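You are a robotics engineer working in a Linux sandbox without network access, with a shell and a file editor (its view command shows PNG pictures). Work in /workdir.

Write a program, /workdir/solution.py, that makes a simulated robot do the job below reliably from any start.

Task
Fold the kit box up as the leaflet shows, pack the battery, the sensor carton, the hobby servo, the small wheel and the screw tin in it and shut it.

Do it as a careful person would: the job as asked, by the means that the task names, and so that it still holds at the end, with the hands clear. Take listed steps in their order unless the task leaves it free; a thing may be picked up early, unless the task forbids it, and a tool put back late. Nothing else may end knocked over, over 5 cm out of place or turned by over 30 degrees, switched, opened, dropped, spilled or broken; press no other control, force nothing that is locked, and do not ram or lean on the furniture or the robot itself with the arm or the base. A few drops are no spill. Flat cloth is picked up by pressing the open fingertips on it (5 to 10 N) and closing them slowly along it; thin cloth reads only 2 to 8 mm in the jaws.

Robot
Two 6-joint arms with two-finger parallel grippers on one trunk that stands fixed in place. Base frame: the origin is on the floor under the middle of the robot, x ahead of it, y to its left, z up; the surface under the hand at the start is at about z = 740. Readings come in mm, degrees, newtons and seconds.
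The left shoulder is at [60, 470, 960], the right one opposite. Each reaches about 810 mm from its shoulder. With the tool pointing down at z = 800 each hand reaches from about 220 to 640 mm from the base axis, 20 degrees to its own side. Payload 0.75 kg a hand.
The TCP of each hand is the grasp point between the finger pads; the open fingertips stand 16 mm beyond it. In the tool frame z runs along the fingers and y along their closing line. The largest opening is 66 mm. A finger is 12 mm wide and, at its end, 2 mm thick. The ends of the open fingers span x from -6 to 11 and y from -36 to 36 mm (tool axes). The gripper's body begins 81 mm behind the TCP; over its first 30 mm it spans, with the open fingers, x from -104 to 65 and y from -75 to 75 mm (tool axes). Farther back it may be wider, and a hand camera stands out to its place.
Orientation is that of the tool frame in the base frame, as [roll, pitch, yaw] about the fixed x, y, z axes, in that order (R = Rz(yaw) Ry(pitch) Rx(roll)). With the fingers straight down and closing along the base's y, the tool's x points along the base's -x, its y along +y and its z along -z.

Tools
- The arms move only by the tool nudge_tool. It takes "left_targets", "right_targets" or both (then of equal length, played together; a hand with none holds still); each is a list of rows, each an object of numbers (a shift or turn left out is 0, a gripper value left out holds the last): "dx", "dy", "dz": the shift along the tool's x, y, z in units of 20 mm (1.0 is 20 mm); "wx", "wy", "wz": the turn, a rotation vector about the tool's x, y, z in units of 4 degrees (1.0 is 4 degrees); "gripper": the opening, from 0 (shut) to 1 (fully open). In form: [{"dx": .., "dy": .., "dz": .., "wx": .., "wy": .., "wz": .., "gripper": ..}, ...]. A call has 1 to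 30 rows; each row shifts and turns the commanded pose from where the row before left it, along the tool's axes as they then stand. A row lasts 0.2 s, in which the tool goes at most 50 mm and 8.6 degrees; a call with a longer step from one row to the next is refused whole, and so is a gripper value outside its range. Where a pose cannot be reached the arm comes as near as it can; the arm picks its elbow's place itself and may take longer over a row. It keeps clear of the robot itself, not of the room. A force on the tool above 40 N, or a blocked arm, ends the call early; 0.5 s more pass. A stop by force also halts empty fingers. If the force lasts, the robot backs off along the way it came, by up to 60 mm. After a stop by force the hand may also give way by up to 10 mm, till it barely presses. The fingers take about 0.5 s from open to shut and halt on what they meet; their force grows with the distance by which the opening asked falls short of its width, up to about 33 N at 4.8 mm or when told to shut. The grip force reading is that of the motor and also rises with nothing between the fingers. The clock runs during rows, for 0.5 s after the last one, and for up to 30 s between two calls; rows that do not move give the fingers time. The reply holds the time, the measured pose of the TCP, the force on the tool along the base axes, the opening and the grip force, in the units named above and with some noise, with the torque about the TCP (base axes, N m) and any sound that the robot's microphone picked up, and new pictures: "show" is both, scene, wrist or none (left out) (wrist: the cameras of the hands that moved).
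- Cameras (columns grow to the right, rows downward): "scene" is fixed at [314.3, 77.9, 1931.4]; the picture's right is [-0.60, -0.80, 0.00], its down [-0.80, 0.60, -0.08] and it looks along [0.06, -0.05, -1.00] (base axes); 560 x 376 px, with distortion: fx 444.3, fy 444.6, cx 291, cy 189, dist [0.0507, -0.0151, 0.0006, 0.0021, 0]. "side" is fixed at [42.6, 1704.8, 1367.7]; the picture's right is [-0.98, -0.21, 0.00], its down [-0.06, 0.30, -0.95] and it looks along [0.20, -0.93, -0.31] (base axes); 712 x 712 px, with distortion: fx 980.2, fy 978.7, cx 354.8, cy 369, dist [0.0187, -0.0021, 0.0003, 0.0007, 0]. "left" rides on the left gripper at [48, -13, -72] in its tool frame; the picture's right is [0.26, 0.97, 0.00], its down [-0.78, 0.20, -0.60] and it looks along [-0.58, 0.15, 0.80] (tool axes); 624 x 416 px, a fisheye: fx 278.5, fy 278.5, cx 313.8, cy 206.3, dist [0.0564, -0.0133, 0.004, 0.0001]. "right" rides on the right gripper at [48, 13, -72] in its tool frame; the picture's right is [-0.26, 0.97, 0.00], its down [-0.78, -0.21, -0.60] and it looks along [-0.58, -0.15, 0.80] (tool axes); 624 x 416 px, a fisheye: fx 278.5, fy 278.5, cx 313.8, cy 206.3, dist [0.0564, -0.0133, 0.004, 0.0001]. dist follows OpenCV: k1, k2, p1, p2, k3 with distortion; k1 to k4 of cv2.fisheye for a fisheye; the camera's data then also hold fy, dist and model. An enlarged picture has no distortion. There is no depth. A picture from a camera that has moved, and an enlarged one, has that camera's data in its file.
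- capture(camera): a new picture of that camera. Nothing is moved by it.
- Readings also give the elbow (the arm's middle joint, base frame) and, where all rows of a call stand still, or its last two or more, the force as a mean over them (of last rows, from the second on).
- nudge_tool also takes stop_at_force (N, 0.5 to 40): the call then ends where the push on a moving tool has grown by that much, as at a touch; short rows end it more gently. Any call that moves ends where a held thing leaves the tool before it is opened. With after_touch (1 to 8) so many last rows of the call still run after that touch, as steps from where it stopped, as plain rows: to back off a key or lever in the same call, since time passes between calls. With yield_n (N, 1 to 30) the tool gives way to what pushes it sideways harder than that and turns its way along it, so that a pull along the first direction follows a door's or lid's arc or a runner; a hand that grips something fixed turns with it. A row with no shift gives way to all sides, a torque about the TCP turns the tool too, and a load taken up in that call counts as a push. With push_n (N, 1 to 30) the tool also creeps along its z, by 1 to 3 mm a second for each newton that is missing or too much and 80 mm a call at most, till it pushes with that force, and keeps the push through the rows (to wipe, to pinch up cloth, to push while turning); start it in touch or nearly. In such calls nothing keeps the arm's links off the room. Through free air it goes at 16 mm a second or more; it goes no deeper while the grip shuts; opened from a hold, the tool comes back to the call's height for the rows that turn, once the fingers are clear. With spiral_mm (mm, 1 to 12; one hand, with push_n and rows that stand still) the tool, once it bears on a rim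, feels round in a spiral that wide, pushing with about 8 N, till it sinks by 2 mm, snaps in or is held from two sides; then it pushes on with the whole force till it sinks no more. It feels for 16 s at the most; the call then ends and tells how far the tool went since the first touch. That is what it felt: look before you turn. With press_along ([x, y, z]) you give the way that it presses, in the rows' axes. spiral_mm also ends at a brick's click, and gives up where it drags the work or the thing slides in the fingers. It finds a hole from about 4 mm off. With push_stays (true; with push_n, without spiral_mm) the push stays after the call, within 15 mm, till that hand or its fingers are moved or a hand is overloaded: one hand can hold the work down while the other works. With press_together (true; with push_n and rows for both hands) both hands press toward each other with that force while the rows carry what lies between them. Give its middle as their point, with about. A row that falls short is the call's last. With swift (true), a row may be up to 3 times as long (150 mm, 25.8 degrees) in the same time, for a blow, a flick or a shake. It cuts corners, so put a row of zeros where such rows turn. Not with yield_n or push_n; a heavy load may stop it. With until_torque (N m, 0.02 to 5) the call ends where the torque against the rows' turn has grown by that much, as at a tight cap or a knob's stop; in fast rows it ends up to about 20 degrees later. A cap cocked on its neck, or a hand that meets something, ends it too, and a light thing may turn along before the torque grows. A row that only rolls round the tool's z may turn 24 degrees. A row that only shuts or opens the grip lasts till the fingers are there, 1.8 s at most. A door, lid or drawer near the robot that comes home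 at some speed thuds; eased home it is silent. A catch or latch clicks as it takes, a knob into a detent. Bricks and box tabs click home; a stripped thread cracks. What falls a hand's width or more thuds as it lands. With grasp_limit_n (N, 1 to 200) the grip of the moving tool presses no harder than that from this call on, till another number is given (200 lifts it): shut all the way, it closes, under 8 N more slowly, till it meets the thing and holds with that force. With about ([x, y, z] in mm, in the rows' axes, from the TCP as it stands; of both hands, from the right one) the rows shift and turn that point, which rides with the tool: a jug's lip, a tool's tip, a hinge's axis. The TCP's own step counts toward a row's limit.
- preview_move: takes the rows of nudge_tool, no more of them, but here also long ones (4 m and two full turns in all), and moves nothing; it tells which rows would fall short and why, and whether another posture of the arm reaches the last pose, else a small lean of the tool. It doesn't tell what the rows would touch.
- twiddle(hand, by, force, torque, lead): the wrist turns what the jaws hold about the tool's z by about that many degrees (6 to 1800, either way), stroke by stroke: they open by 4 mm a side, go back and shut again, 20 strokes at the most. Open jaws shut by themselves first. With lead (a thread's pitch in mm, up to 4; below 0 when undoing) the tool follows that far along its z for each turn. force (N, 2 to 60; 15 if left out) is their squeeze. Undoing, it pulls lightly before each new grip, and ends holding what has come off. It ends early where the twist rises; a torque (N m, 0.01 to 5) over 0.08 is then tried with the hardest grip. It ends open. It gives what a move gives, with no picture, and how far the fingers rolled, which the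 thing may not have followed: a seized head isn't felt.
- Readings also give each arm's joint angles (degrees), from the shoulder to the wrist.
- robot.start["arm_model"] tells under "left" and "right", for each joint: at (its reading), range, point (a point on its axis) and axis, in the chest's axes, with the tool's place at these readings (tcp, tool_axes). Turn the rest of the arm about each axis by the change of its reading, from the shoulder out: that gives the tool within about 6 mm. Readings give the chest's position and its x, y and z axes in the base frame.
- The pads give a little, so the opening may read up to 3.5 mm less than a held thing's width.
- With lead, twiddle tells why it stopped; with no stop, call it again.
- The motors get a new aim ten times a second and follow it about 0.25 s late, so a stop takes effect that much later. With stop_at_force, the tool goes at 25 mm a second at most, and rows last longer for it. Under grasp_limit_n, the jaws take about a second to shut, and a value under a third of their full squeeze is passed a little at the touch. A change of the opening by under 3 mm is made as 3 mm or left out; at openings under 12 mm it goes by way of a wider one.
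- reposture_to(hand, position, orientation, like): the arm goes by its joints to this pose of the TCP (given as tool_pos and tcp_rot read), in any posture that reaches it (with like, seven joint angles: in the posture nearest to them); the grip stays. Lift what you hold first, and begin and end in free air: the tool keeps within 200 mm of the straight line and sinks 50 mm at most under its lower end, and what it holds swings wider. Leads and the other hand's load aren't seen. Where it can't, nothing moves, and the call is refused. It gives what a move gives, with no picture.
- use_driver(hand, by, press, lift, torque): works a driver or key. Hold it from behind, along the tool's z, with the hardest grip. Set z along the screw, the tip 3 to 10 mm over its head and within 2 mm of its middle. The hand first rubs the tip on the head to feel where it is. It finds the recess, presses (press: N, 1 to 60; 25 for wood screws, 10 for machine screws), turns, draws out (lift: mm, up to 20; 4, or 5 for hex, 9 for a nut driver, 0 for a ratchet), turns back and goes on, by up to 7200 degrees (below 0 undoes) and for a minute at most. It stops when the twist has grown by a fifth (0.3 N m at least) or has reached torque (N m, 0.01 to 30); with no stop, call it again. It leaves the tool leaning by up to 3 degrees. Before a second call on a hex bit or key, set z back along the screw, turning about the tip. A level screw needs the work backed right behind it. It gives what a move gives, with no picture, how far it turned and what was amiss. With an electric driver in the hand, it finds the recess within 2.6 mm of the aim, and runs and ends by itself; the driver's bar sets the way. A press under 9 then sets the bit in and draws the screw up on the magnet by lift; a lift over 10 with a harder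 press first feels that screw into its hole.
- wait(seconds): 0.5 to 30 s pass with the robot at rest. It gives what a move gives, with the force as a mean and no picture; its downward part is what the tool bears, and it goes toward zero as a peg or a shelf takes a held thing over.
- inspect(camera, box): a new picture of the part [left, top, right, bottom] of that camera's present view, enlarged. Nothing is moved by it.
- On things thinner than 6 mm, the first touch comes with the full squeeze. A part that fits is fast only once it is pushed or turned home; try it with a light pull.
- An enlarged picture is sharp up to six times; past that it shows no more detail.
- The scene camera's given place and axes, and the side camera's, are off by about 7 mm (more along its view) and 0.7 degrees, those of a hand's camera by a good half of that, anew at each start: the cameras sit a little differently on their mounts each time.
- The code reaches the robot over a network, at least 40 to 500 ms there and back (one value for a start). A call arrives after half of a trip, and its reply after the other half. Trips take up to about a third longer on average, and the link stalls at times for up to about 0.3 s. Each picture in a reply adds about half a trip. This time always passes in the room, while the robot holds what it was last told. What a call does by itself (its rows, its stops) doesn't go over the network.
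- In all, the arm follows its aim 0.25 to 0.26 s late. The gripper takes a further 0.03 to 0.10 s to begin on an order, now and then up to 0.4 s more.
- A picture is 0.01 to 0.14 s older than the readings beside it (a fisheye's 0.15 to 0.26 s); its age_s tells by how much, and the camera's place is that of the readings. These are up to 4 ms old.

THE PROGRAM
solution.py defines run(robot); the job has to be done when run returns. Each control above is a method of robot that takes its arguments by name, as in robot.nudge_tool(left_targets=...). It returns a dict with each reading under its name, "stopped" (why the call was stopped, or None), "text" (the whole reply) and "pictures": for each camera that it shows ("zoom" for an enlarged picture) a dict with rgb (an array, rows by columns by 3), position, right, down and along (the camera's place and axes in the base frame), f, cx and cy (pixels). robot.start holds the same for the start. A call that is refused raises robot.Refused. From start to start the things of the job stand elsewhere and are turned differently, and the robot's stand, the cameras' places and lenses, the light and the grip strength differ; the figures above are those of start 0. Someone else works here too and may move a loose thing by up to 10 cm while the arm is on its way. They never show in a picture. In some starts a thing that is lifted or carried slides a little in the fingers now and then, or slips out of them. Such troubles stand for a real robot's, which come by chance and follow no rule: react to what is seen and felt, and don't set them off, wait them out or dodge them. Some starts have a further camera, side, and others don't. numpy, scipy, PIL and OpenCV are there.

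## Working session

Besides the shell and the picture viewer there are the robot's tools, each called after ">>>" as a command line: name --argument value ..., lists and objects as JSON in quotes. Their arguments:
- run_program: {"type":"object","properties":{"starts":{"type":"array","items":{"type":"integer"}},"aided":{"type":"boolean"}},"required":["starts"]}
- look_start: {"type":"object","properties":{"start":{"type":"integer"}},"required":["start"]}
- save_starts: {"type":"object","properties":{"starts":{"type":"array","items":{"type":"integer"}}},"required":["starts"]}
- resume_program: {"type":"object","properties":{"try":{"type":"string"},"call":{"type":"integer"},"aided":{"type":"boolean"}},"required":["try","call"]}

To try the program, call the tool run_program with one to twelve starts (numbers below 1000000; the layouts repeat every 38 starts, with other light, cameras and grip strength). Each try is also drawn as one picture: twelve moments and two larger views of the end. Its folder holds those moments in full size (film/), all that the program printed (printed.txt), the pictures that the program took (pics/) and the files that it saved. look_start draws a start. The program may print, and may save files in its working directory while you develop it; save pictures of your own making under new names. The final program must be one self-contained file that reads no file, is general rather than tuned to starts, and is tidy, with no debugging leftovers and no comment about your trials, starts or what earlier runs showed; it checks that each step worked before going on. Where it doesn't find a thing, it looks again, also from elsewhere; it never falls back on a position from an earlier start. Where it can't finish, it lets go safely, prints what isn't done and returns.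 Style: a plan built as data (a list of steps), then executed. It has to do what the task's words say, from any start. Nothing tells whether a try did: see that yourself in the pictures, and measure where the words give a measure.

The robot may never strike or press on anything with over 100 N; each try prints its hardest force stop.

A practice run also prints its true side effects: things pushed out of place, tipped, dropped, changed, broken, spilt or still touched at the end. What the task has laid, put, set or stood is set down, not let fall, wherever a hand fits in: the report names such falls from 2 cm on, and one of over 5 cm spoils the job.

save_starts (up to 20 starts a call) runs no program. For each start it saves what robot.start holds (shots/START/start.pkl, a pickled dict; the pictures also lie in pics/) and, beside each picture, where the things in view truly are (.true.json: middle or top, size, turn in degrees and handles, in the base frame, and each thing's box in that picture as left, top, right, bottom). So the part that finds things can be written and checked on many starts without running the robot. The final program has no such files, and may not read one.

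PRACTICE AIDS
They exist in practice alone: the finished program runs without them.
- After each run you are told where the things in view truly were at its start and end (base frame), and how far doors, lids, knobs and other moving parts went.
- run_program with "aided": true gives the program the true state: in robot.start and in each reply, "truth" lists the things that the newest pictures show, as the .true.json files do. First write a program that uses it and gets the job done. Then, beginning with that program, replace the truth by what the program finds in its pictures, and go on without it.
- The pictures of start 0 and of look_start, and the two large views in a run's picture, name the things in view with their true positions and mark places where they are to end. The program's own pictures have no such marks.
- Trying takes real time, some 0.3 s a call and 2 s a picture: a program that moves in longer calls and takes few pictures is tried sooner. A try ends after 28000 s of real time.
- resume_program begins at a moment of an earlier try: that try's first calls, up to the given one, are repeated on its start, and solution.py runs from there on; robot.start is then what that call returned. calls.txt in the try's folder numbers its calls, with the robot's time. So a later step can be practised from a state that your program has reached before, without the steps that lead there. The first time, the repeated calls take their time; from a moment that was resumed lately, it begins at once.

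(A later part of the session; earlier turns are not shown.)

>>> run_program --starts '[0,8,16]' --aided true

```text
start 0: the program ran to its end; ended at 94 s after 59 calls; force stops 0; side effects: none; picture: runs/016_start0/film.png
truly, at the start (base frame, mm): kit box middle [410.0, 48.0, 741.0], turned 179.0 degrees; battery middle [540.0, 304.0, 749.0], turned 128.0 degrees; kit box inside top [410.0, 46.0, 743.0], turned 179.0 degrees; sensor carton middle [483.0, 406.0, 750.0], turned -41.0 degrees; hobby servo middle [301.0, 436.0, 750.0], turned 20.0 degrees; small wheel middle [341.0, -412.0, 750.0], turned 125.0 degrees; screw tin middle [435.0, -381.0, 750.0], turned 57.0 degrees; kit box right back ear middle [289.0, -72.0, 741.0], turned to 0.0 degrees (shut 90.0, open 0.0); kit box back wall middle [407.0, -76.0, 741.0], turned to -0.0 degrees (shut 90.0, open 0.0); kit box right lid wing middle [296.0, -194.0, 741.0], turned to 0.0 degrees (shut 90.0, open 0.0); kit box lid middle [404.0, -194.0, 741.0], turned to 0.0 degrees (shut 90.0, open 0.0); kit box right side middle [292.0, 51.0, 741.0], turned to 0.0 degrees (shut 90.0, open 0.0); kit box wall top middle [414.0, 201.0, 741.0], turned to -0.0 degrees (shut 90.0, open 0.0); kit box front wall middle [413.0, 171.0, 741.0], turned to -0.0 degrees (shut 90.0, open 0.0); kit box inner wall middle [415.0, 230.0, 741.0], turned to -0.0 degrees (shut 90.0, open 0.0); kit box right front ear middle [295.0, 173.0, 741.0], turned to -0.0 degrees (shut 90.0, open 0.0)
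truly, at the end (base frame, mm): kit box middle [410.0, 48.0, 741.0], turned 179.0 degrees; battery middle [540.0, 304.0, 749.0], turned 128.0 degrees; kit box inside top [410.0, 46.0, 743.0], turned 179.0 degrees; sensor carton middle [483.0, 406.0, 750.0], turned -41.0 degrees; hobby servo middle [301.0, 436.0, 750.0], turned 20.0 degrees; small wheel middle [341.0, -412.0, 750.0], turned 125.0 degrees; screw tin middle [435.0, -381.0, 750.0], turned 57.0 degrees; kit box lid flap middle [401.0, -307.0, 741.0], turned to 0.0 degrees (shut 90.0, open 0.0); kit box inner wall middle [415.0, 230.0, 741.0], turned to -0.0 degrees (shut 90.0, open 0.0); kit box left lid wing middle [512.0, -200.0, 741.0], turned to 0.0 degrees (shut 90.0, open 0.0); kit box wall top middle [414.0, 201.0, 741.0], turned to -0.0 degrees (shut 90.0, open 0.0); kit box lid middle [404.0, -194.0, 741.0], turned to 0.0 degrees (shut 90.0, open 0.0); kit box left front ear middle [531.0, 167.0, 741.0], turned to -0.0 degrees (shut 90.0, open 0.0); kit box front wall middle [413.0, 171.0, 741.0], turned to -0.0 degrees (shut 90.0, open 0.0); kit box right lid wing middle [296.0, -194.0, 741.0], turned to 0.0 degrees (shut 90.0, open 0.0); kit box left back ear middle [525.0, -78.0, 741.0], turned to 0.0 degrees (shut 90.0, open 0.0)
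truly, parts that move: kit box right back ear turns from 90 (shut) to 0 (open) degrees: 0 at the start, 0 to 0 on the way, 0 at the end; kit box back wall turns from 90 (shut) to 0 (open) degrees: -0 at the start, -0 to -0 on the way, -0 at the end; kit box right lid wing turns from 90 (shut) to 0 (open) degrees: 0 at the start, 0 to 0 on the way, 0 at the end; kit box lid turns from 90 (shut) to 0 (open) degrees: 0 at the start, 0 to 0 on the way, 0 at the end; kit box right side turns from 90 (shut) to 0 (open) degrees: 0 at the start, 0 to 0 on the way, 0 at the end; kit box wall top turns from 90 (shut) to 0 (open) degrees: -0 at the start, -0 to -0 on the way, -0 at the end; kit box front wall turns from 90 (shut) to 0 (open) degrees: -0 at the start, -0 to -0 on the way, -0 at the end; kit box inner wall turns from 90 (shut) to 0 (open) degrees: -0 at the start, -0 to -0 on the way, -0 at the end

start 8: the program ran to its end; ended at 99 s after 59 calls; force stops 0; side effects: none; picture: runs/016_start8/film.png
truly, at the start (base frame, mm): kit box middle [391.0, 44.0, 741.0], turned 177.0 degrees; battery middle [597.0, 263.0, 749.0], turned 139.0 degrees; kit box inside top [391.0, 43.0, 743.0], turned 177.0 degrees; sensor carton middle [495.0, 368.0, 750.0], turned -112.0 degrees; hobby servo middle [348.0, 368.0, 750.0], turned 155.0 degrees; small wheel middle [443.0, -421.0, 750.0], turned -113.0 degrees; screw tin middle [580.0, -333.0, 750.0], turned -153.0 degrees; kit box back wall middle [384.0, -79.0, 741.0], turned to -0.0 degrees (shut 90.0, open 0.0); kit box right back ear middle [267.0, -72.0, 741.0], turned to 0.0 degrees (shut 90.0, open 0.0); kit box lid middle [378.0, -197.0, 741.0], turned to 0.0 degrees (shut 90.0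, open 0.0); kit box right lid wing middle [270.0, -195.0, 741.0], turned to 0.0 degrees (shut 90.0, open 0.0); kit box right side middle [273.0, 50.0, 741.0], turned to 0.0 degrees (shut 90.0, open 0.0); kit box left back ear middle [502.0, -84.0, 741.0], turned to 0.0 degrees (shut 90.0, open 0.0); kit box right front ear middle [279.0, 173.0, 741.0], turned to -0.0 degrees (shut 90.0, open 0.0); kit box front wall middle [397.0, 167.0, 741.0], turned to -0.0 degrees (shut 90.0, open 0.0); kit box wall top middle [399.0, 197.0, 741.0], turned to -0.0 degrees (shut 90.0, open 0.0)
truly, at the end (base frame, mm): kit box middle [391.0, 44.0, 741.0], turned 177.0 degrees; battery middle [597.0, 263.0, 749.0], turned 139.0 degrees; kit box inside top [391.0, 43.0, 743.0], turned 177.0 degrees; sensor carton middle [495.0, 368.0, 750.0], turned -112.0 degrees; hobby servo middle [348.0, 368.0, 750.0], turned 155.0 degrees; small wheel middle [443.0, -421.0, 750.0], turned -113.0 degrees; screw tin middle [580.0, -333.0, 750.0], turned -153.0 degrees; kit box left lid wing middle [486.0, -206.0, 741.0], turned to 0.0 degrees (shut 90.0, open 0.0); kit box inner wall middle [400.0, 227.0, 741.0], turned to -0.0 degrees (shut 90.0, open 0.0); kit box lid flap middle [372.0, -310.0, 741.0], turned to 0.0 degrees (shut 90.0, open 0.0); kit box wall top middle [399.0, 197.0, 741.0], turned to -0.0 degrees (shut 90.0, open 0.0); kit box left front ear middle [515.0, 160.0, 741.0], turned to -0.0 degrees (shut 90.0, open 0.0); kit box lid middle [378.0, -197.0, 741.0], turned to 0.0 degrees (shut 90.0, open 0.0); kit box front wall middle [397.0, 167.0, 741.0], turned to -0.0 degrees (shut 90.0, open 0.0); kit box left back ear middle [502.0, -84.0, 741.0], turned to 0.0 degrees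 (shut 90.0, open 0.0); kit box back wall middle [384.0, -79.0, 741.0], turned to -0.0 degrees (shut 90.0, open 0.0)
truly, parts that move: kit box back wall turns from 90 (shut) to 0 (open) degrees: -0 at the start, -0 to -0 on the way, -0 at the end; kit box right back ear turns from 90 (shut) to 0 (open) degrees: 0 at the start, 0 to 0 on the way, 0 at the end; kit box lid turns from 90 (shut) to 0 (open) degrees: 0 at the start, 0 to 0 on the way, 0 at the end; kit box right lid wing turns from 90 (shut) to 0 (open) degrees: 0 at the start, 0 to 0 on the way, 0 at the end; kit box right side turns from 90 (shut) to 0 (open) degrees: 0 at the start, 0 to 0 on the way, 0 at the end; kit box left back ear turns from 90 (shut) to 0 (open) degrees: 0 at the start, 0 to 0 on the way, 0 at the end; kit box right front ear turns from 90 (shut) to 0 (open) degrees: -0 at the start, -0 to -0 on the way, -0 at the end; kit box front wall turns from 90 (shut) to 0 (open) degrees: -0 at the start, -0 to -0 on the way, -0 at the end

start 16: the program ran to its end; ended at 94 s after 59 calls; force stops 0; side effects: none; picture: runs/016_start16/film.png
truly, at the start (base frame, mm): kit box middle [474.0, -54.0, 741.0], turned 4.0 degrees; battery middle [458.0, 367.0, 749.0], turned 6.0 degrees; kit box inside top [474.0, -53.0, 743.0], turned 4.0 degrees; sensor carton middle [593.0, 356.0, 750.0], turned -173.0 degrees; hobby servo middle [351.0, 405.0, 750.0], turned -38.0 degrees; small wheel middle [423.0, -364.0, 750.0], turned -20.0 degrees; screw tin middle [615.0, -302.0, 750.0], turned -137.0 degrees; kit box left lid wing middle [348.0, 182.0, 741.0], turned to 0.0 degrees (shut 90.0, open 0.0); kit box lid middle [456.0, 186.0, 741.0], turned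 to 0.0 degrees (shut 90.0, open 0.0); kit box lid flap middle [447.0, 299.0, 741.0], turned to 0.0 degrees (shut 90.0, open 0.0); kit box left side middle [356.0, -63.0, 741.0], turned to 0.0 degrees (shut 90.0, open 0.0); kit box left back ear middle [347.0, 59.0, 741.0], turned to 0.0 degrees (shut 90.0, open 0.0); kit box left front ear middle [366.0, -186.0, 741.0], turned to -0.0 degrees (shut 90.0, open 0.0); kit box back wall middle [465.0, 69.0, 741.0], turned to -0.0 degrees (shut 90.0, open 0.0); kit box right lid wing middle [563.0, 198.0, 741.0], turned to 0.0 degrees (shut 90.0, open 0.0); kit box front wall middle [484.0, -177.0, 741.0], turned to -0.0 degrees (shut 90.0, open 0.0)
truly, at the end (base frame, mm): kit box middle [474.0, -54.0, 741.0], turned 4.0 degrees; battery middle [458.0, 367.0, 749.0], turned 6.0 degrees; kit box inside top [474.0, -53.0, 743.0], turned 4.0 degrees; sensor carton middle [593.0, 356.0, 750.0], turned -173.0 degrees; hobby servo middle [351.0, 405.0, 750.0], turned -38.0 degrees; small wheel middle [423.0, -364.0, 750.0], turned -20.0 degrees; screw tin middle [615.0, -302.0, 750.0], turned -137.0 degrees; kit box lid flap middle [447.0, 299.0, 741.0], turned to 0.0 degrees (shut 90.0, open 0.0); kit box inner wall middle [488.0, -236.0, 741.0], turned to -0.0 degrees (shut 90.0, open 0.0); kit box wall top middle [486.0, -207.0, 741.0], turned to -0.0 degrees (shut 90.0, open 0.0); kit box lid middle [456.0, 186.0, 741.0], turned to 0.0 degrees (shut 90.0, open 0.0); kit box front wall middle [484.0, -177.0, 741.0], turned to -0.0 degrees (shut 90.0, open 0.0); kit box right lid wing middle [563.0, 198.0, 741.0], turned to 0.0 degrees (shut 90.0, open 0.0); kit box left front ear middle [366.0, -186.0, 741.0], turned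 to -0.0 degrees (shut 90.0, open 0.0); kit box left lid wing middle [348.0, 182.0, 741.0], turned to 0.0 degrees (shut 90.0, open 0.0); kit box right front ear middle [601.0, -168.0, 741.0], turned to -0.0 degrees (shut 90.0, open 0.0)
truly, parts that move: kit box left lid wing turns from 90 (shut) to 0 (open) degrees: 0 at the start, 0 to 0 on the way, 0 at the end; kit box lid turns from 90 (shut) to 0 (open) degrees: 0 at the start, 0 to 0 on the way, 0 at the end; kit box lid flap turns from 90 (shut) to 0 (open) degrees: 0 at the start, 0 to 0 on the way, 0 at the end; kit box left side turns from 90 (shut) to 0 (open) degrees: 0 at the start, 0 to 0 on the way, 0 at the end; kit box left back ear turns from 90 (shut) to 0 (open) degrees: 0 at the start, 0 to 0 on the way, 0 at the end; kit box left front ear turns from 90 (shut) to 0 (open) degrees: -0 at the start, -0 to -0 on the way, -0 at the end; kit box back wall turns from 90 (shut) to 0 (open) degrees: -0 at the start, -0 to -0 on the way, -0 at the end; kit box right lid wing turns from 90 (shut) to 0 (open) degrees: 0 at the start, 0 to 0 on the way, 0 at the end
```

```bash
cd /workdir; ls; ls dev src; wc -l src/*.py dev/*.py
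```

```text
__pycache__
dev
pics
runs
shots
solution.py
src
start0
tmp
dev:
build.sh
e1.py
e10.py
e11.py
e12.py
e2.py
e3.py
e4.py
e5.py
e6.py
e7.py
e8.py
e9.py
fold1.py
harness.py
job0.py
lib0.py
mont.py
show.sh
util.py
vis0.py

src:
a_geom.py
b_arm.py
c_cam.py
d_box.py
e_track.py
   54 src/a_geom.py
  225 src/b_arm.py
  153 src/c_cam.py
  192 src/d_box.py
  105 src/e_track.py
   21 dev/e1.py
   14 dev/e10.py
   14 dev/e11.py
   19 dev/e12.py
   13 dev/e2.py
   18 dev/e3.py
   50 dev/e4.py
   18 dev/e5.py
   20 dev/e6.py
   19 dev/e7.py
   22 dev/e8.py
   25 dev/e9.py
   51 dev/fold1.py
   93 dev/harness.py
   29 dev/job0.py
   57 dev/lib0.py
   15 dev/mont.py
   14 dev/util.py
   68 dev/vis0.py
 1309 total
```

```bash
cd /workdir; cat src/a_geom.py src/b_arm.py
```

```text
import numpy as np
import cv2
from scipy.optimize import least_squares
from scipy.spatial.transform import Rotation

TABLE = 740.0
X, Y, Z = np.eye(3)


class Failed(Exception):
    """A step did not work and could not be put right."""


def vec(*a):
    return np.array(a, float)


def unit(v):
    v = np.asarray(v, float)
    return v / (np.linalg.norm(v, axis=-1, keepdims=True) + 1e-12)


def rot(w):
    """Rotation matrix of a rotation vector in degrees."""
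    return cv2.Rodrigues(np.radians(np.asarray(w, float)))[0]


def rotvec(R):
    return Rotation.from_matrix(R).as_rotvec(degrees=True)


def nearest_rotation(A):
    u, _, v = np.linalg.svd(np.asarray(A, float))
    return u @ v


def sind(a):
    return np.sin(np.radians(a))


def cosd(a):
    return np.cos(np.radians(a))


def wrap(a, period=360.0):
    return (a + period / 2) % period - period / 2


def aim(fingers, camera):
    """Tool axes with the fingers along one direction and the camera on the side of another."""
    z = unit(fingers)
    x = unit(camera - np.dot(camera, z) * z)
    return np.column_stack([x, np.cross(z, x), z])


# ---------------------------------------------------------------- the arms

JOINTS = [0, 1, 3, 4, 5, 6]
TIP = vec(3.3, 0, 16.5)                        # middle of the shut fingertips, tool axes
OPENING = 66.0
LINK_KG = vec(.8, .35, .4, .12, .65)
SAG = vec(0, .155, .125, .5, .3, 0)            # degrees that a joint gives per N m of weight
BAND = vec(.08, .08, .25, .14, .2, .14)        # degrees that a joint trails its aim ...
BAND_LOAD = vec(0, .09, .055, 0, 0, 0)         # ... and more per N m that it bears
GIVE = vec(.82, .17, .25, .65, .3, 3.)         # degrees per N m of push


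class Way:
    """A point of a path: fingertip place, tool axes, opening (mm) and push (N)."""

    def __init__(self, p, R, grip=None, push=(0, 0, 0), step=None, dwell=0):
        self.p, self.R, self.grip, self.push = np.array(p, float), R, grip, np.array(push, float)
        self.step, self.dwell = step, dwell


class Arm:
    """Kinematics of one arm, as the motors read it and as calibrated against the blank."""

    def __init__(self, name, start):
        self.name = name
        self.side = 1 if name == 'left' else -1
        model = start['arm_model'][name]
        chest, axes = np.array(start['chest position']), np.array(start['chest axes']).T
        self.home = np.array(model['at'])[JOINTS]
        self.limits = np.array(model['range'])[JOINTS]
        self.points = np.array(model['point'])[JOINTS] @ axes.T + chest
        self.axes = unit(np.array(model['axis'])[JOINTS] @ axes.T)
        self.tool = axes @ nearest_rotation(np.array(model['tool_axes']).T)
        self.tip0 = axes @ model['tcp'] + chest + self.tool @ TIP
        self.offset, self.droop, self.shift = np.zeros(6), np.zeros(6), np.zeros(3)
        self.mount, self.nudge = np.zeros(6), np.zeros(3)
        self.read(start)
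        self.aimed = self.q + self.lead(self.q, np.zeros(6))
        self.trend = np.zeros(6)
        self.push = np.zeros(3)
        self.grip = self.width
        self.goal = self.pose()

    def chain(self, q):
        """Fingertip, tool axes, and a point and the direction of each joint's axis."""
        R, t, P, A = np.eye(3), np.zeros(3), np.empty((6, 3)), np.empty((6, 3))
        for i in range(6):
            P[i], A[i] = R @ self.points[i] + t, R @ self.axes[i]
            D = rot(A[i] * (q[i] - self.home[i]))
            R, t = D @ R, D @ (t - P[i]) + P[i]
        return R @ self.tip0 + t, R @ self.tool, P, A

    def weight(self, q):
        """Torque of the arm's own weight on each joint, N m."""
        p, R, P, A = self.chain(q)
        mids = np.vstack([(P[1:5] + P[2:6]) / 2, p + R @ vec(-18, 0, -116)])
        borne = np.triu(np.ones((6, 5)), -1) * LINK_KG * 9.81e-3
        arm = (borne[:, :, None] * (mids[None] - P[:, None])).sum(1)
        return A[:, 1] * arm[:, 0] - A[:, 0] * arm[:, 1]

    def fk(self, q, true=True):
        if not true:
            return self.chain(q)[:2]
        p, R = self.chain(q + self.offset + self.droop * self.weight(q))[:2]
        return p + self.shift + self.nudge, R

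    def ik(self, p, R, q, true=True):
        """Joint angles for a pose, found from q on; None if it is out of reach."""
        q = np.array(q, float)
        for _ in range(25):
            p0, R0 = self.fk(q, true)
            miss = np.r_[p - p0, np.radians(rotvec(R @ R0.T)) * 200]
            if np.abs(miss).max() < .03:
                return q
            tip, _, P, A = self.chain(q)
            J = np.r_[np.cross(A, tip - P).T, A.T * 200]
            step = np.degrees(J.T @ np.linalg.solve(J @ J.T + np.eye(6), miss))
            q += step * min(1, 25 / np.abs(step).max())
        return None

    def lead(self, q, trend, push=np.zeros(3)):
        """How far the aim must lie beyond q to make up for weight, friction and a push."""
        load = self.weight(q)
        tip, _, P, A = self.chain(q)
        torque = np.cross(A, tip - P) @ push / 1000
        return -SAG * load + (BAND + BAND_LOAD * np.abs(load + torque)) * trend + GIVE * torque

    def give(self):
        """How far the fingertips yield to a force: a matrix in mm per N."""
        tip, _, P, A = self.chain(self.q)
        J = np.cross(A, tip - P)
        return J.T @ (np.radians(GIVE)[:, None] * J) / 1000

    def read(self, reply):
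        R = Rotation.from_euler('xyz', reply[self.name + '_tcp_rot'], degrees=True).as_matrix()
        self.reading = np.array(reply[self.name + '_tool_pos'], float), R
        q = np.array(reply[self.name + '_joint angles'])[JOINTS]
        fine = self.ik(self.reading[0] + R @ TIP, R, q, true=False)
        self.q = fine if fine is not None and np.abs(fine - q).max() < 1.5 else q
        self.width = reply[self.name + '_gripper_width']
        self.force = np.array(reply.get(self.name + '_mean force', reply[self.name + '_force']), float)

    def pose(self):
        return self.fk(self.q)

    def tip(self):
        return self.pose()[0]

    def stations(self, ways, step):
        """Cuts a path into rows: joint angles, opening and push for each."""
        (p0, R0), q, grip, push = self.pose(), self.q, self.grip, self.push
        out = []
        for way in ways:
            turn = rotvec(way.R @ R0.T)
            stride = way.step or step
            n = int(np.ceil(max(np.linalg.norm(way.p - p0) / stride,
                                np.linalg.norm(turn) / min(6.5, stride * .6), 1e-3)))
            grip = grip if way.grip is None else way.grip
            for t in np.arange(1, n + 1) / n:
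                nxt = self.ik(p0 + t * (way.p - p0), rot(turn * t) @ R0, q)
                if nxt is None or not self.allowed(nxt) or np.abs(nxt - q).max() > 30:
                    raise Failed('the %s arm cannot reach %s' % (self.name, np.round(way.p)))
                q = nxt
                out.append((q, grip, push + t * (way.push - push)))
            out += [out[-1]] * way.dwell
            p0, R0, push = way.p, way.R, way.push
        return out

    def allowed(self, q):
        return bool(np.all(q > self.limits[:, 0] + 3) and np.all(q < self.limits[:, 1] - 3))

    def row_to(self, aimed, grip):
        """The row that takes the commanded pose to these joint angles, or as far as a row goes."""
        (p0, R0), (p1, R1) = self.fk(self.aimed, False), self.fk(aimed, False)
        shift, turn = R0.T @ (p1 - R1 @ TIP - p0 + R0 @ TIP), rotvec(R0.T @ R1)
        over = max(np.linalg.norm(shift) / 49, np.linalg.norm(turn) / 8.4)
        if over > 1:
            return self.row_to(self.aimed + (aimed - self.aimed) * .95 / over, grip)
        self.aimed, self.grip = aimed, grip
        values = np.r_[shift / 20, turn / 4, np.clip(grip / OPENING, 0, 1)]
        return dict(zip(('dx', 'dy', 'dz', 'wx', 'wy', 'wz', 'gripper'), map(float, values)))


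class Hands:
    """Moves the two arms along paths of their true fingertips."""

    def __init__(self, robot):
        self.robot = robot
        self.left, self.right = Arm('left', robot.start), Arm('right', robot.start)
        self.arms = self.left, self.right
        self.reply = robot.start

    def call(self, tool, **args):
        reply = getattr(self.robot, tool)(**args)
        if 'left_tool_pos' in reply:
            self.reply = reply
            for arm in self.arms:
                arm.read(reply)
        return reply

    def play(self, tracks, **options):
        """Plays lists of stations. True if all rows ran."""
        n = max(map(len, tracks.values()))
        last = {arm: arm.q for arm in tracks}
        for first in range(0, n, 30):
            rows = {}
            for arm, track in tracks.items():
                rows[arm.name + '_targets'] = mine = []
                for i in range(first, min(n, first + 30)):
                    q, grip, arm.push = track[min(i, len(track) - 1)]
                    arm.trend = np.clip(arm.trend + (q - last[arm]) / .1, -1, 1)
                    mine.append(arm.row_to(q + arm.lead(q, arm.trend, arm.push), grip))
                    last[arm] = q
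            extra = {k: v for k, v in options.items() if k != 'show' or first + 30 >= n}
            reply = self.call('nudge_tool', **rows, **extra)
            if reply['stopped'] or any('out of reach' in key for key in reply):
                for arm in tracks:
                    arm.trend, arm.push = np.zeros(6), np.zeros(3)
                    arm.aimed = arm.q + arm.lead(arm.q, arm.trend)
                return False
        return True

    def move(self, paths, step=30, brace=None, **options):
        """paths: for each arm a Way or a list of them; step: mm a row; brace: a hand that pushes against them."""
        paths = {arm: ways if isinstance(ways, list) else [ways] for arm, ways in paths.items()}
        tracks = {arm: arm.stations(ways, step) for arm, ways in paths.items()}
        if brace:
            track, = tracks.values()
            tracks[brace] = [(brace.q, brace.grip, vec(*-.6 * push[:2], brace.push[2])) for _, _, push in track]
        for arm, ways in paths.items():
            arm.goal = ways[-1].p, ways[-1].R
        return self.play(tracks, **options)

    def settle(self, *arms, within=1.0):
        """Takes out what is left between free hands and their goals."""
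        for _ in range(3):
            rows = {}
            for arm in arms:
                miss = arm.ik(*arm.goal, arm.q)
                if miss is None or np.linalg.norm(arm.goal[0] - arm.tip()) < within:
                    continue
                want, miss = miss, miss - arm.q
                far = np.abs(miss) > .06
                same = np.sign(miss) == np.sign(arm.trend)
                arm.trend = np.where(far, np.sign(miss), arm.trend)
                aimed = np.where(same, arm.aimed + miss, want + arm.lead(want, arm.trend))
                rows[arm.name + '_targets'] = [arm.row_to(np.where(far, aimed, arm.aimed), arm.grip), {'dx': 0.}]
            if not rows:
                return
            self.call('nudge_tool', **rows)

    def swing(self, arm, p, R, like):
        """Goes by the joints to a pose in the posture near 'like'; the commanded pose is then exactly known."""
        q = arm.ik(p, R, like)
        if q is None or not arm.allowed(q):
            raise Failed('the %s arm cannot reach %s' % (arm.name, np.round(p)))
        arm.trend, arm.push = np.sign(q - arm.q), np.zeros(3)
        aimed = q + arm.lead(q, arm.trend)
        tip, axes = arm.fk(aimed, False)
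        self.call('reposture_to', hand=arm.name, position=list(map(float, tip - axes @ TIP)),
                  orientation=list(map(float, Rotation.from_matrix(axes).as_euler('xyz', degrees=True))),
                  like=list(map(float, np.insert(aimed, 2, 0))))
        arm.aimed, arm.goal = aimed, (np.array(p, float), R)
```

```bash
cd /workdir; cat src/c_cam.py src/d_box.py
```

```text
# ---------------------------------------------------------------- pictures

class View:
    """One picture with its lens and its place; p and R may be replaced by better values."""

    def __init__(self, pic):
        self.p = np.array(pic['position'], float)
        self.R = nearest_rotation(np.column_stack([pic['right'], pic['down'], pic['along']]))
        self.f, self.c = vec(pic['f'], pic.get('fy', pic['f'])), vec(pic['cx'], pic['cy'])
        self.model, self.k = pic.get('model'), pic.get('dist')
        self.rgb = cv2.GaussianBlur(pic['rgb'].astype(np.float32), (0, 0), .7)
        self.size = vec(*pic['rgb'].shape[1::-1])
        red, blue = self.rgb[..., 0], self.rgb[..., 2]
        self.red, self.blueness = red.copy(), (blue - red) / (blue + red + 20)
        dark = (self.rgb.max(2) < .3 * np.percentile(red, 97)) & (blue < 1.25 * red + 4)
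        dark = cv2.morphologyEx(dark.astype(np.float32), cv2.MORPH_OPEN, np.ones((9, 9)))
        self.hidden = cv2.dilate(dark, np.ones((11, 11)))
        self.arm = None

    def lens(self, Q):
        """Pixels of points given in the camera's axes."""
        k = self.k
        if self.model == 'fisheye':
            r = np.hypot(Q[..., 0], Q[..., 1]) + 1e-9
            t = np.arctan2(r, Q[..., 2])
            m = Q[..., :2] * (t * np.polyval([k[3], k[2], k[1], k[0], 1], t * t) / r)[..., None]
        else:
            m = Q[..., :2] / np.maximum(Q[..., 2:], 1e-6)
            if self.model:
                x, y = m[..., 0], m[..., 1]
                r2 = np.minimum(x * x + y * y, 2)
                g = np.polyval([k[4], k[1], k[0], 1], r2)
                m = np.stack([x * g + 2 * k[2] * x * y + k[3] * (r2 + 2 * x * x),
                              y * g + 2 * k[3] * x * y + k[2] * (r2 + 2 * y * y)], -1)
        return m * self.f + self.c

    def project(self, P):
        return self.lens((P - self.p) @ self.R)

    def rays(self, uv):
        uv = np.array(uv, float).reshape(-1, 2)
        m = (uv - self.c) / self.f
        if self.model == 'fisheye':
            d, k = np.linalg.norm(m, axis=1) + 1e-9, self.k
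            t = d
            for _ in range(8):
                t = d / np.polyval([k[3], k[2], k[1], k[0], 1], t * t)
            return np.c_[m * (np.sin(t) / d)[:, None], np.cos(t)] @ self.R.T
        Q = np.c_[m, np.ones(len(m))]
        for _ in range(6):
            Q[:, :2] += (uv - self.lens(Q)) / self.f
        return unit(Q) @ self.R.T

    def on_level(self, uv, z):
        d = self.rays(uv)
        return self.p + d * ((z - self.p[2]) / np.minimum(d[:, 2], -1e-3))[:, None]

    def inside(self, uv, rim=3):
        return np.all((uv > rim) & (uv < self.size - 1 - rim), axis=-1)

    def sample(self, image, uv):
        flat = uv.reshape(len(uv), -1, 2).astype(np.float32)
        out = cv2.remap(image, flat[..., 0], flat[..., 1], cv2.INTER_LINEAR, borderValue=0)
        return out.reshape(uv.shape[:-1] + image.shape[2:])

    def ride_on(self, arm):
        """Notes the arm's state and the camera's given place in the tool's axes."""
        tcp, R = arm.reading
        self.arm, self.q, self.width = arm, arm.q.copy(), arm.width
        self.seat = R.T @ (self.p - tcp) - TIP, R.T @ self.R
        self.place()
        return self

    def in_tool(self, mount):
        D = rot(mount[3:])
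        return D @ self.seat[0] + mount[:3], D @ self.seat[1]

    def place(self):
        (p, R), (cp, cR) = self.arm.fk(self.q), self.in_tool(self.arm.mount)
        self.p, self.R = p + R @ cp, R @ cR

    def across(self, P, along, outward):
        """Pixels of edge points and the picture's direction across the edge, pointing outward."""
        u = self.project(P)
        t = self.project(P + along * .5) - u
        n = unit(np.c_[t[:, 1], -t[:, 0]])
        return u, n * np.sign(((self.project(P + outward * .5) - u) * n).sum(1))[:, None]


def card_edges(view, u, n, reach):
    """Looks across each edge point for the step from white card to blue table."""
    s = np.arange(-reach - 4, reach + 4.1, .5)
    uv = u[:, None] + s[None, :, None] * n[:, None]
    red, blue = view.sample(view.red, uv), view.sample(view.blueness, uv)
    i, k = np.arange(8, len(s) - 8), np.arange(len(u))
    before, step, after = (red[:, i - 2 + d] - red[:, i + 2 + d] for d in (-1, 0, 1))
    good = ((np.maximum(blue[:, i + 5], blue[:, i + 8]) > blue[:, i - 6] + .1) & (red[:, i - 6] > 50)
            & (step > .12 * red[:, i - 6]) & (step >= before) & (step >= after))
    score = np.where(good, np.log(np.maximum(step, 1)) - np.abs(s[i]) / reach, -9)
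    j = score.argmax(1)
    a, b, c = before[k, j], step[k, j], after[k, j]
    off = s[i[j]] + .25 * (c - a) / np.maximum(2 * b - a - c, 1e-3)
    return (score[k, j] > -9) & view.inside(u), u + off[:, None] * n


def finger_lines(width):
    """Points, directions and inner points of the fingers' silhouette near their tips (from TIP)."""
    P, T, inner = [], [], []
    for s in (1, -1):
        near, far, back = (vec(x, s * (width / 2 + e), 16.88) for x, e in ((8.2, .12), (-1.54, .12), (8.2, 2.55)))
        for a, b, parts in ((near, far, np.linspace(.2, .8, 5)),
                            (far, far + 40 * vec(-.35, s * .09, -1), np.linspace(.08, 1, 10)),
                            (back, back + 30 * vec(.21, s * .42, -1), np.linspace(.1, 1, 10))):
            for t in parts:
                P.append(a + t * (b - a))
                T.append(unit(b - a))
                inner.append(vec(0, s * (width / 2 + 3), 0))
    return np.array(P) - TIP, np.array(T), np.array(inner) - TIP


def fit_mount(views):
    """How a hand's camera sits on its mount, from the outline of the open fingers."""
    def pixels(view, mount, P):
        p, R = view.in_tool(mount)
        return view.lens((P - p) @ R)

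    mount = np.zeros(6)
    for reach in (25, 25, 15, 8, 4, 3):
        found = []
        for view in views:
            P, T, inner = finger_lines(view.width)
            u = pixels(view, mount, P)
            t = pixels(view, mount, P + T) - u
            n = unit(np.c_[t[:, 1], -t[:, 0]])
            n *= np.sign(((u - pixels(view, mount, inner)) * n).sum(1))[:, None]
            s = np.arange(-reach - 3, reach + 3.1, .5)
            light = view.sample(view.rgb, u[:, None] + s[None, :, None] * n[:, None]).max(2)
            i, k, root = np.arange(6, len(s) - 6), np.arange(len(u)), np.sqrt(light)
            step = np.where(light[:, i - 5] < 90, root[:, i + 2] - root[:, i - 2], 0)
            j = step.argmax(1)
            slope = np.stack([light[k, i[j] + d + 1] - light[k, i[j] + d - 1] for d in range(-4, 5)], 1).clip(0)
            off = s[i[j]] + .5 * (slope @ np.arange(-4, 5)) / (slope.sum(1) + 1e-6)
            good = step[k, j] > 1.5
            found.append((view, P[good], (u + off[:, None] * n)[good], n[good]))

        def misses(m):
            edge = [((pixels(v, m, P) - u) * n).sum(1) / max(.4, reach / 6) for v, P, u, n in found]
            return np.r_[np.concatenate(edge) / np.sqrt(len(views)), m[:3] / 6, m[3:] / .4]

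        mount = least_squares(misses, mount, loss='soft_l1', f_scale=.5).x
    return mount


# ---------------------------------------------------------------- the kit box
# Box axes: origin on the table under the floor's middle, y toward the lid, z up.

CARD = 2.8
SIDE, END, EAR, WALL = 91.6, 96.6, 93.2, 53.0
ROLL, LID_END, WING = 156.3, 332.4, 87.0


def mirrored(half):
    return np.array(list(half) + [(-x, y) for x, y in half[::-1]], float)


def make_panels():
    """name: (parent, point on the crease, direction away from it, outline when flat)."""
    panels = {
        'floor': (None, None, None, mirrored([(SIDE, -END), (SIDE, END)])),
        'front': ('floor', (0, -END), (0, -1), mirrored([(92.3, -END - WALL), (92.3, -101.7), (90.8, -END)])),
        'top': ('front', (0, -END - WALL), (0, -1), mirrored([(87.9, -ROLL), (88.3, -END - WALL)])),
        'inner': ('top', (0, -ROLL), (0, -1), mirrored(
            [(33, -206.4), (35.7, -209.4), (65.7, -209.4), (68.5, -206.4), (84.9, -206.4), (87.9, -ROLL)])),
        'back': ('floor', (0, END), (0, 1), mirrored([(90.8, END), (90.8, END + WALL)])),
        'lid': ('back', (0, END + WALL), (0, 1), mirrored([(WING, END + WALL), (WING, LID_END)])),
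        'flap': ('lid', (0, LID_END), (0, 1), mirrored([(81.6, LID_END), (69.7, 375.8)]))}
    ear = np.array([(94.5, EAR), (141.6, EAR), (141.6, 132), (131.5, 152.4), (94.5, 152.4)])
    wall = np.array([(SIDE, -EAR), (143.3, -EAR), (143.3, EAR), (SIDE, EAR)])
    wing = np.array([(WING, 155.8), (95, 157.6), (103, 162.8), (113, 173.4), (122.3, 187.5), (131, 204.8),
                     (131.4, 307.4), (WING, 325)])
    for s in (1, -1):
        panels['side', s] = 'floor', (s * SIDE, 0), (s, 0), (wall * (s, 1))[::s]
        panels['front ear', s] = ('side', s), (0, -EAR), (0, -1), (ear * (s, -1))[::-s]
        panels['back ear', s] = ('side', s), (0, EAR), (0, 1), (ear * (s, 1))[::s]
        panels['wing', s] = 'lid', (s * WING, 0), (s, 0), (wing * (s, 1))[::s]
    return panels


PANELS = make_panels()
SLOTS = [np.array([(x - 18.5, -92), (x - 18.5, -87.2), (x + 18.5, -87.2), (x + 18.5, -92)]) for x in (50.1, -50.1)]


def in_outline(outline, xy):
    """Which of the points lie inside a polygon."""
    a, b = outline[:, None], np.roll(outline, -1, 0)[:, None]
    spans = (a[..., 1] > xy[:, 1]) != (b[..., 1] > xy[:, 1])
    at = a[..., 0] + (xy[:, 1] - a[..., 1]) * (b[..., 0] - a[..., 0]) / (b[..., 1] - a[..., 1] + 1e-9)
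    return (spans & (xy[:, 0] < at)).sum(0) % 2 == 1


def edge_points(outline, step=5.0):
    """Points along an outline with their outward directions."""
    P, N = [], []
    for a, b in zip(outline, np.roll(outline, -1, 0)):
        length = np.linalg.norm(b - a)
        if length > 9:
            t = (b - a) / length
            for s in np.linspace(3, length - 3, max(1, int(length / step))):
                P.append(a + s * t)
                N.append((t[1], -t[0]))
    return np.array(P), np.array(N)


def blank_rim():
    """Points on the upper rim of the flat blank where the table shows beside it."""
    P, N = map(np.vstack, zip(*[edge_points(o) for o in [p[3] for p in PANELS.values()] + SLOTS]))
    free = ~np.any([in_outline(p[3], P + 4 * N) for p in PANELS.values()], 0)
    free |= np.any([in_outline(o, P + N) for o in SLOTS], 0)
    return np.c_[P, np.full(len(P), CARD)][free], np.c_[N, np.zeros(len(N))][free]


RIM, RIM_OUT = blank_rim()


class Box:
    """Where the box lies and how far each crease is folded."""

    def __init__(self, x, y, yaw):
        self.at = vec(x, y, yaw)
        self.fold = {name: 0.0 for name in PANELS}

    @property
    def R(self):
        return rot(Z * self.at[2])

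    @property
    def origin(self):
        return vec(self.at[0], self.at[1], TABLE)

    def point(self, *p):
        return np.asarray(p[0] if len(p) == 1 else p, float) @ self.R.T + self.origin

    def local(self, P):
        return (P - self.origin) @ self.R

    def frames(self, fold=None):
        """For each panel the turn and shift from its flat place to its folded one, in box axes."""
        fold, out = {**self.fold, **(fold or {})}, {}
        for name, (parent, crease, away, _) in PANELS.items():
            if parent is None:
                out[name] = np.eye(3), np.zeros(3)
                continue
            R, t = out[parent]
            D, pivot = rot(vec(away[1], -away[0], 0) * fold[name]), vec(*crease, CARD / 2)
            out[name] = R @ D, R @ (pivot - D @ pivot) + t
        return out


def find_blank(view, cell=4.0):
    """The flat blank in a picture from above, by matching its shape with what is not table."""
    xs, ys = np.arange(-150, 1000, cell), np.arange(-700, 700, cell)
    grid = np.stack(np.broadcast_arrays(xs[:, None], ys[None], TABLE + CARD), -1)
    uv = view.project(grid)
    rgb, blue = view.sample(view.rgb, uv), view.sample(view.blueness, uv)
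    on_top = (grid[..., 0] > 230) & (grid[..., 0] < 700) & (np.abs(grid[..., 1]) < 550) & (rgb.max(2) > 25)
    split = np.mean(np.percentile(blue[on_top], [12, 75]))
    table = (blue > split) & (rgb[..., 2] > rgb[..., 1])
    near = cv2.blur(rgb[..., 2] * table, (61, 61)) / (cv2.blur(table.astype(np.float32), (61, 61)) + 1e-3)
    white = ~table & (rgb.min(2) > .6 * rgb.max(2)) & (rgb.max(2) > near)
    shown = (white.astype(np.float32) - table).astype(np.float32)
    half, best = int(330 / cell), (-np.inf,)
    for yaw in np.arange(0, 360, 2.):
        R, shape = rot(Z * yaw)[:2, :2], np.zeros((2 * half + 1,) * 2, np.uint8)
        for panel in PANELS.values():
            corners = ((panel[3] - (0, 83)) @ R.T / cell + half)[:, ::-1]
            cv2.fillPoly(shape, [np.round(corners * 16).astype(np.int32)], 1, shift=4)
        ring = cv2.dilate(shape, np.ones((9, 9), np.uint8)) - shape
        core = cv2.erode(shape, np.ones((9, 9), np.uint8))
        pattern = shape - .8 * core - ring.astype(np.float32)
        score = cv2.matchTemplate(shown, pattern.astype(np.float32), cv2.TM_CCORR) / np.abs(pattern).sum()
        i, j = np.unravel_index(score.argmax(), score.shape)
        if score[i, j] > best[0]:
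            best = score[i, j], vec(xs[i + half], ys[j + half]) - R @ (0, 83), yaw
    return Box(*best[1], best[2]), best[0]


class Sight:
    """A camera's place in box axes as found from edge points, and how sure it is."""

    def __init__(self, view, box, P, u, n):
        self.view, self.count = view, len(P)
        self.p, self.R = box.local(view.p), box.R.T @ view.R

        def edge(x):
            return ((view.lens((P - self.p - x[:3]) @ (rot(x[3:]) @ self.R)) - u) * n).sum(1)

        J = np.column_stack([edge(e * .01) - edge(e * 0) for e in np.eye(6)]) / .01
        doubt = np.linalg.inv(J.T @ J + 1e-3 * np.eye(6)) + np.diag([.7 ** 2] * 3 + [.2 ** 2] * 3)
        self.weights = np.linalg.cholesky(np.linalg.inv(doubt)).T

    def miss(self, box):
        self.view.place()
        return np.r_[box.local(self.view.p) - self.p, rotvec(box.R.T @ self.view.R @ self.R.T)]


def fit_view(view, box, reaches, spread):
    """Moves a view until the flat blank's rim lies on the picture's; returns the edge points found."""
    P, N = box.point(RIM), RIM_OUT @ box.R.T
    p0, R0, x = view.p, view.R, np.zeros(6)
    pivot = p0 if view.arm is None else view.arm.fk(view.q)[0]

    def put(x):
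        view.p, view.R = pivot + rot(x[3:]) @ (p0 - pivot) + x[:3], rot(x[3:]) @ R0

    def misses(x):
        put(x)
        edge = ((view.project(P[good]) - u[good]) * n[good]).sum(1)
        return np.r_[edge / max(.4, reach / 5), x[:3] / spread[0], x[3:] / spread[1]]

    for reach in reaches:
        guess, n = view.across(P, np.cross(N, Z), N)
        good, u = card_edges(view, guess, n, reach)
        x = least_squares(misses, x, loss='cauchy', x_scale=[1, 1, 1, .3, .3, .3]).x
        put(x)
    good &= np.abs(((view.project(P) - u) * n).sum(1)) < .8
    return Sight(view, box, RIM[good], u[good], n[good])


def calibrate(box, sights):
    """Fits the arms' joint offsets and the blank's place to what the hands' cameras saw of it."""
    arms = list({sight.view.arm: None for sight in sights})
    at0, mounts = box.at.copy(), [arm.mount.copy() for arm in arms]
    spread = np.r_[[1.2, 1.2, 1.2, 2.5, 2.5, 2.5], [.1, .25, .5, .5], [1.5] * 3, [.7] * 3, [.3] * 3]

    def misses(x):
        box.at = at0 + x[:3]
        for arm, mount, y in zip(arms, mounts, x[3:].reshape(-1, 19)):
            arm.offset, arm.droop, arm.shift, arm.mount = y[:6], np.r_[0, y[6:10], 0], y[10:13], mount + y[13:]
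        return np.concatenate([x / np.r_[30, 30, 2, np.tile(spread, len(arms))]]
                              + [sight.weights @ sight.miss(box) for sight in sights])

    fit = least_squares(misses, np.zeros(3 + 19 * len(arms)), loss='soft_l1', f_scale=2, max_nfev=15)
    return np.sqrt(np.mean(misses(fit.x)[len(fit.x):] ** 2))
```

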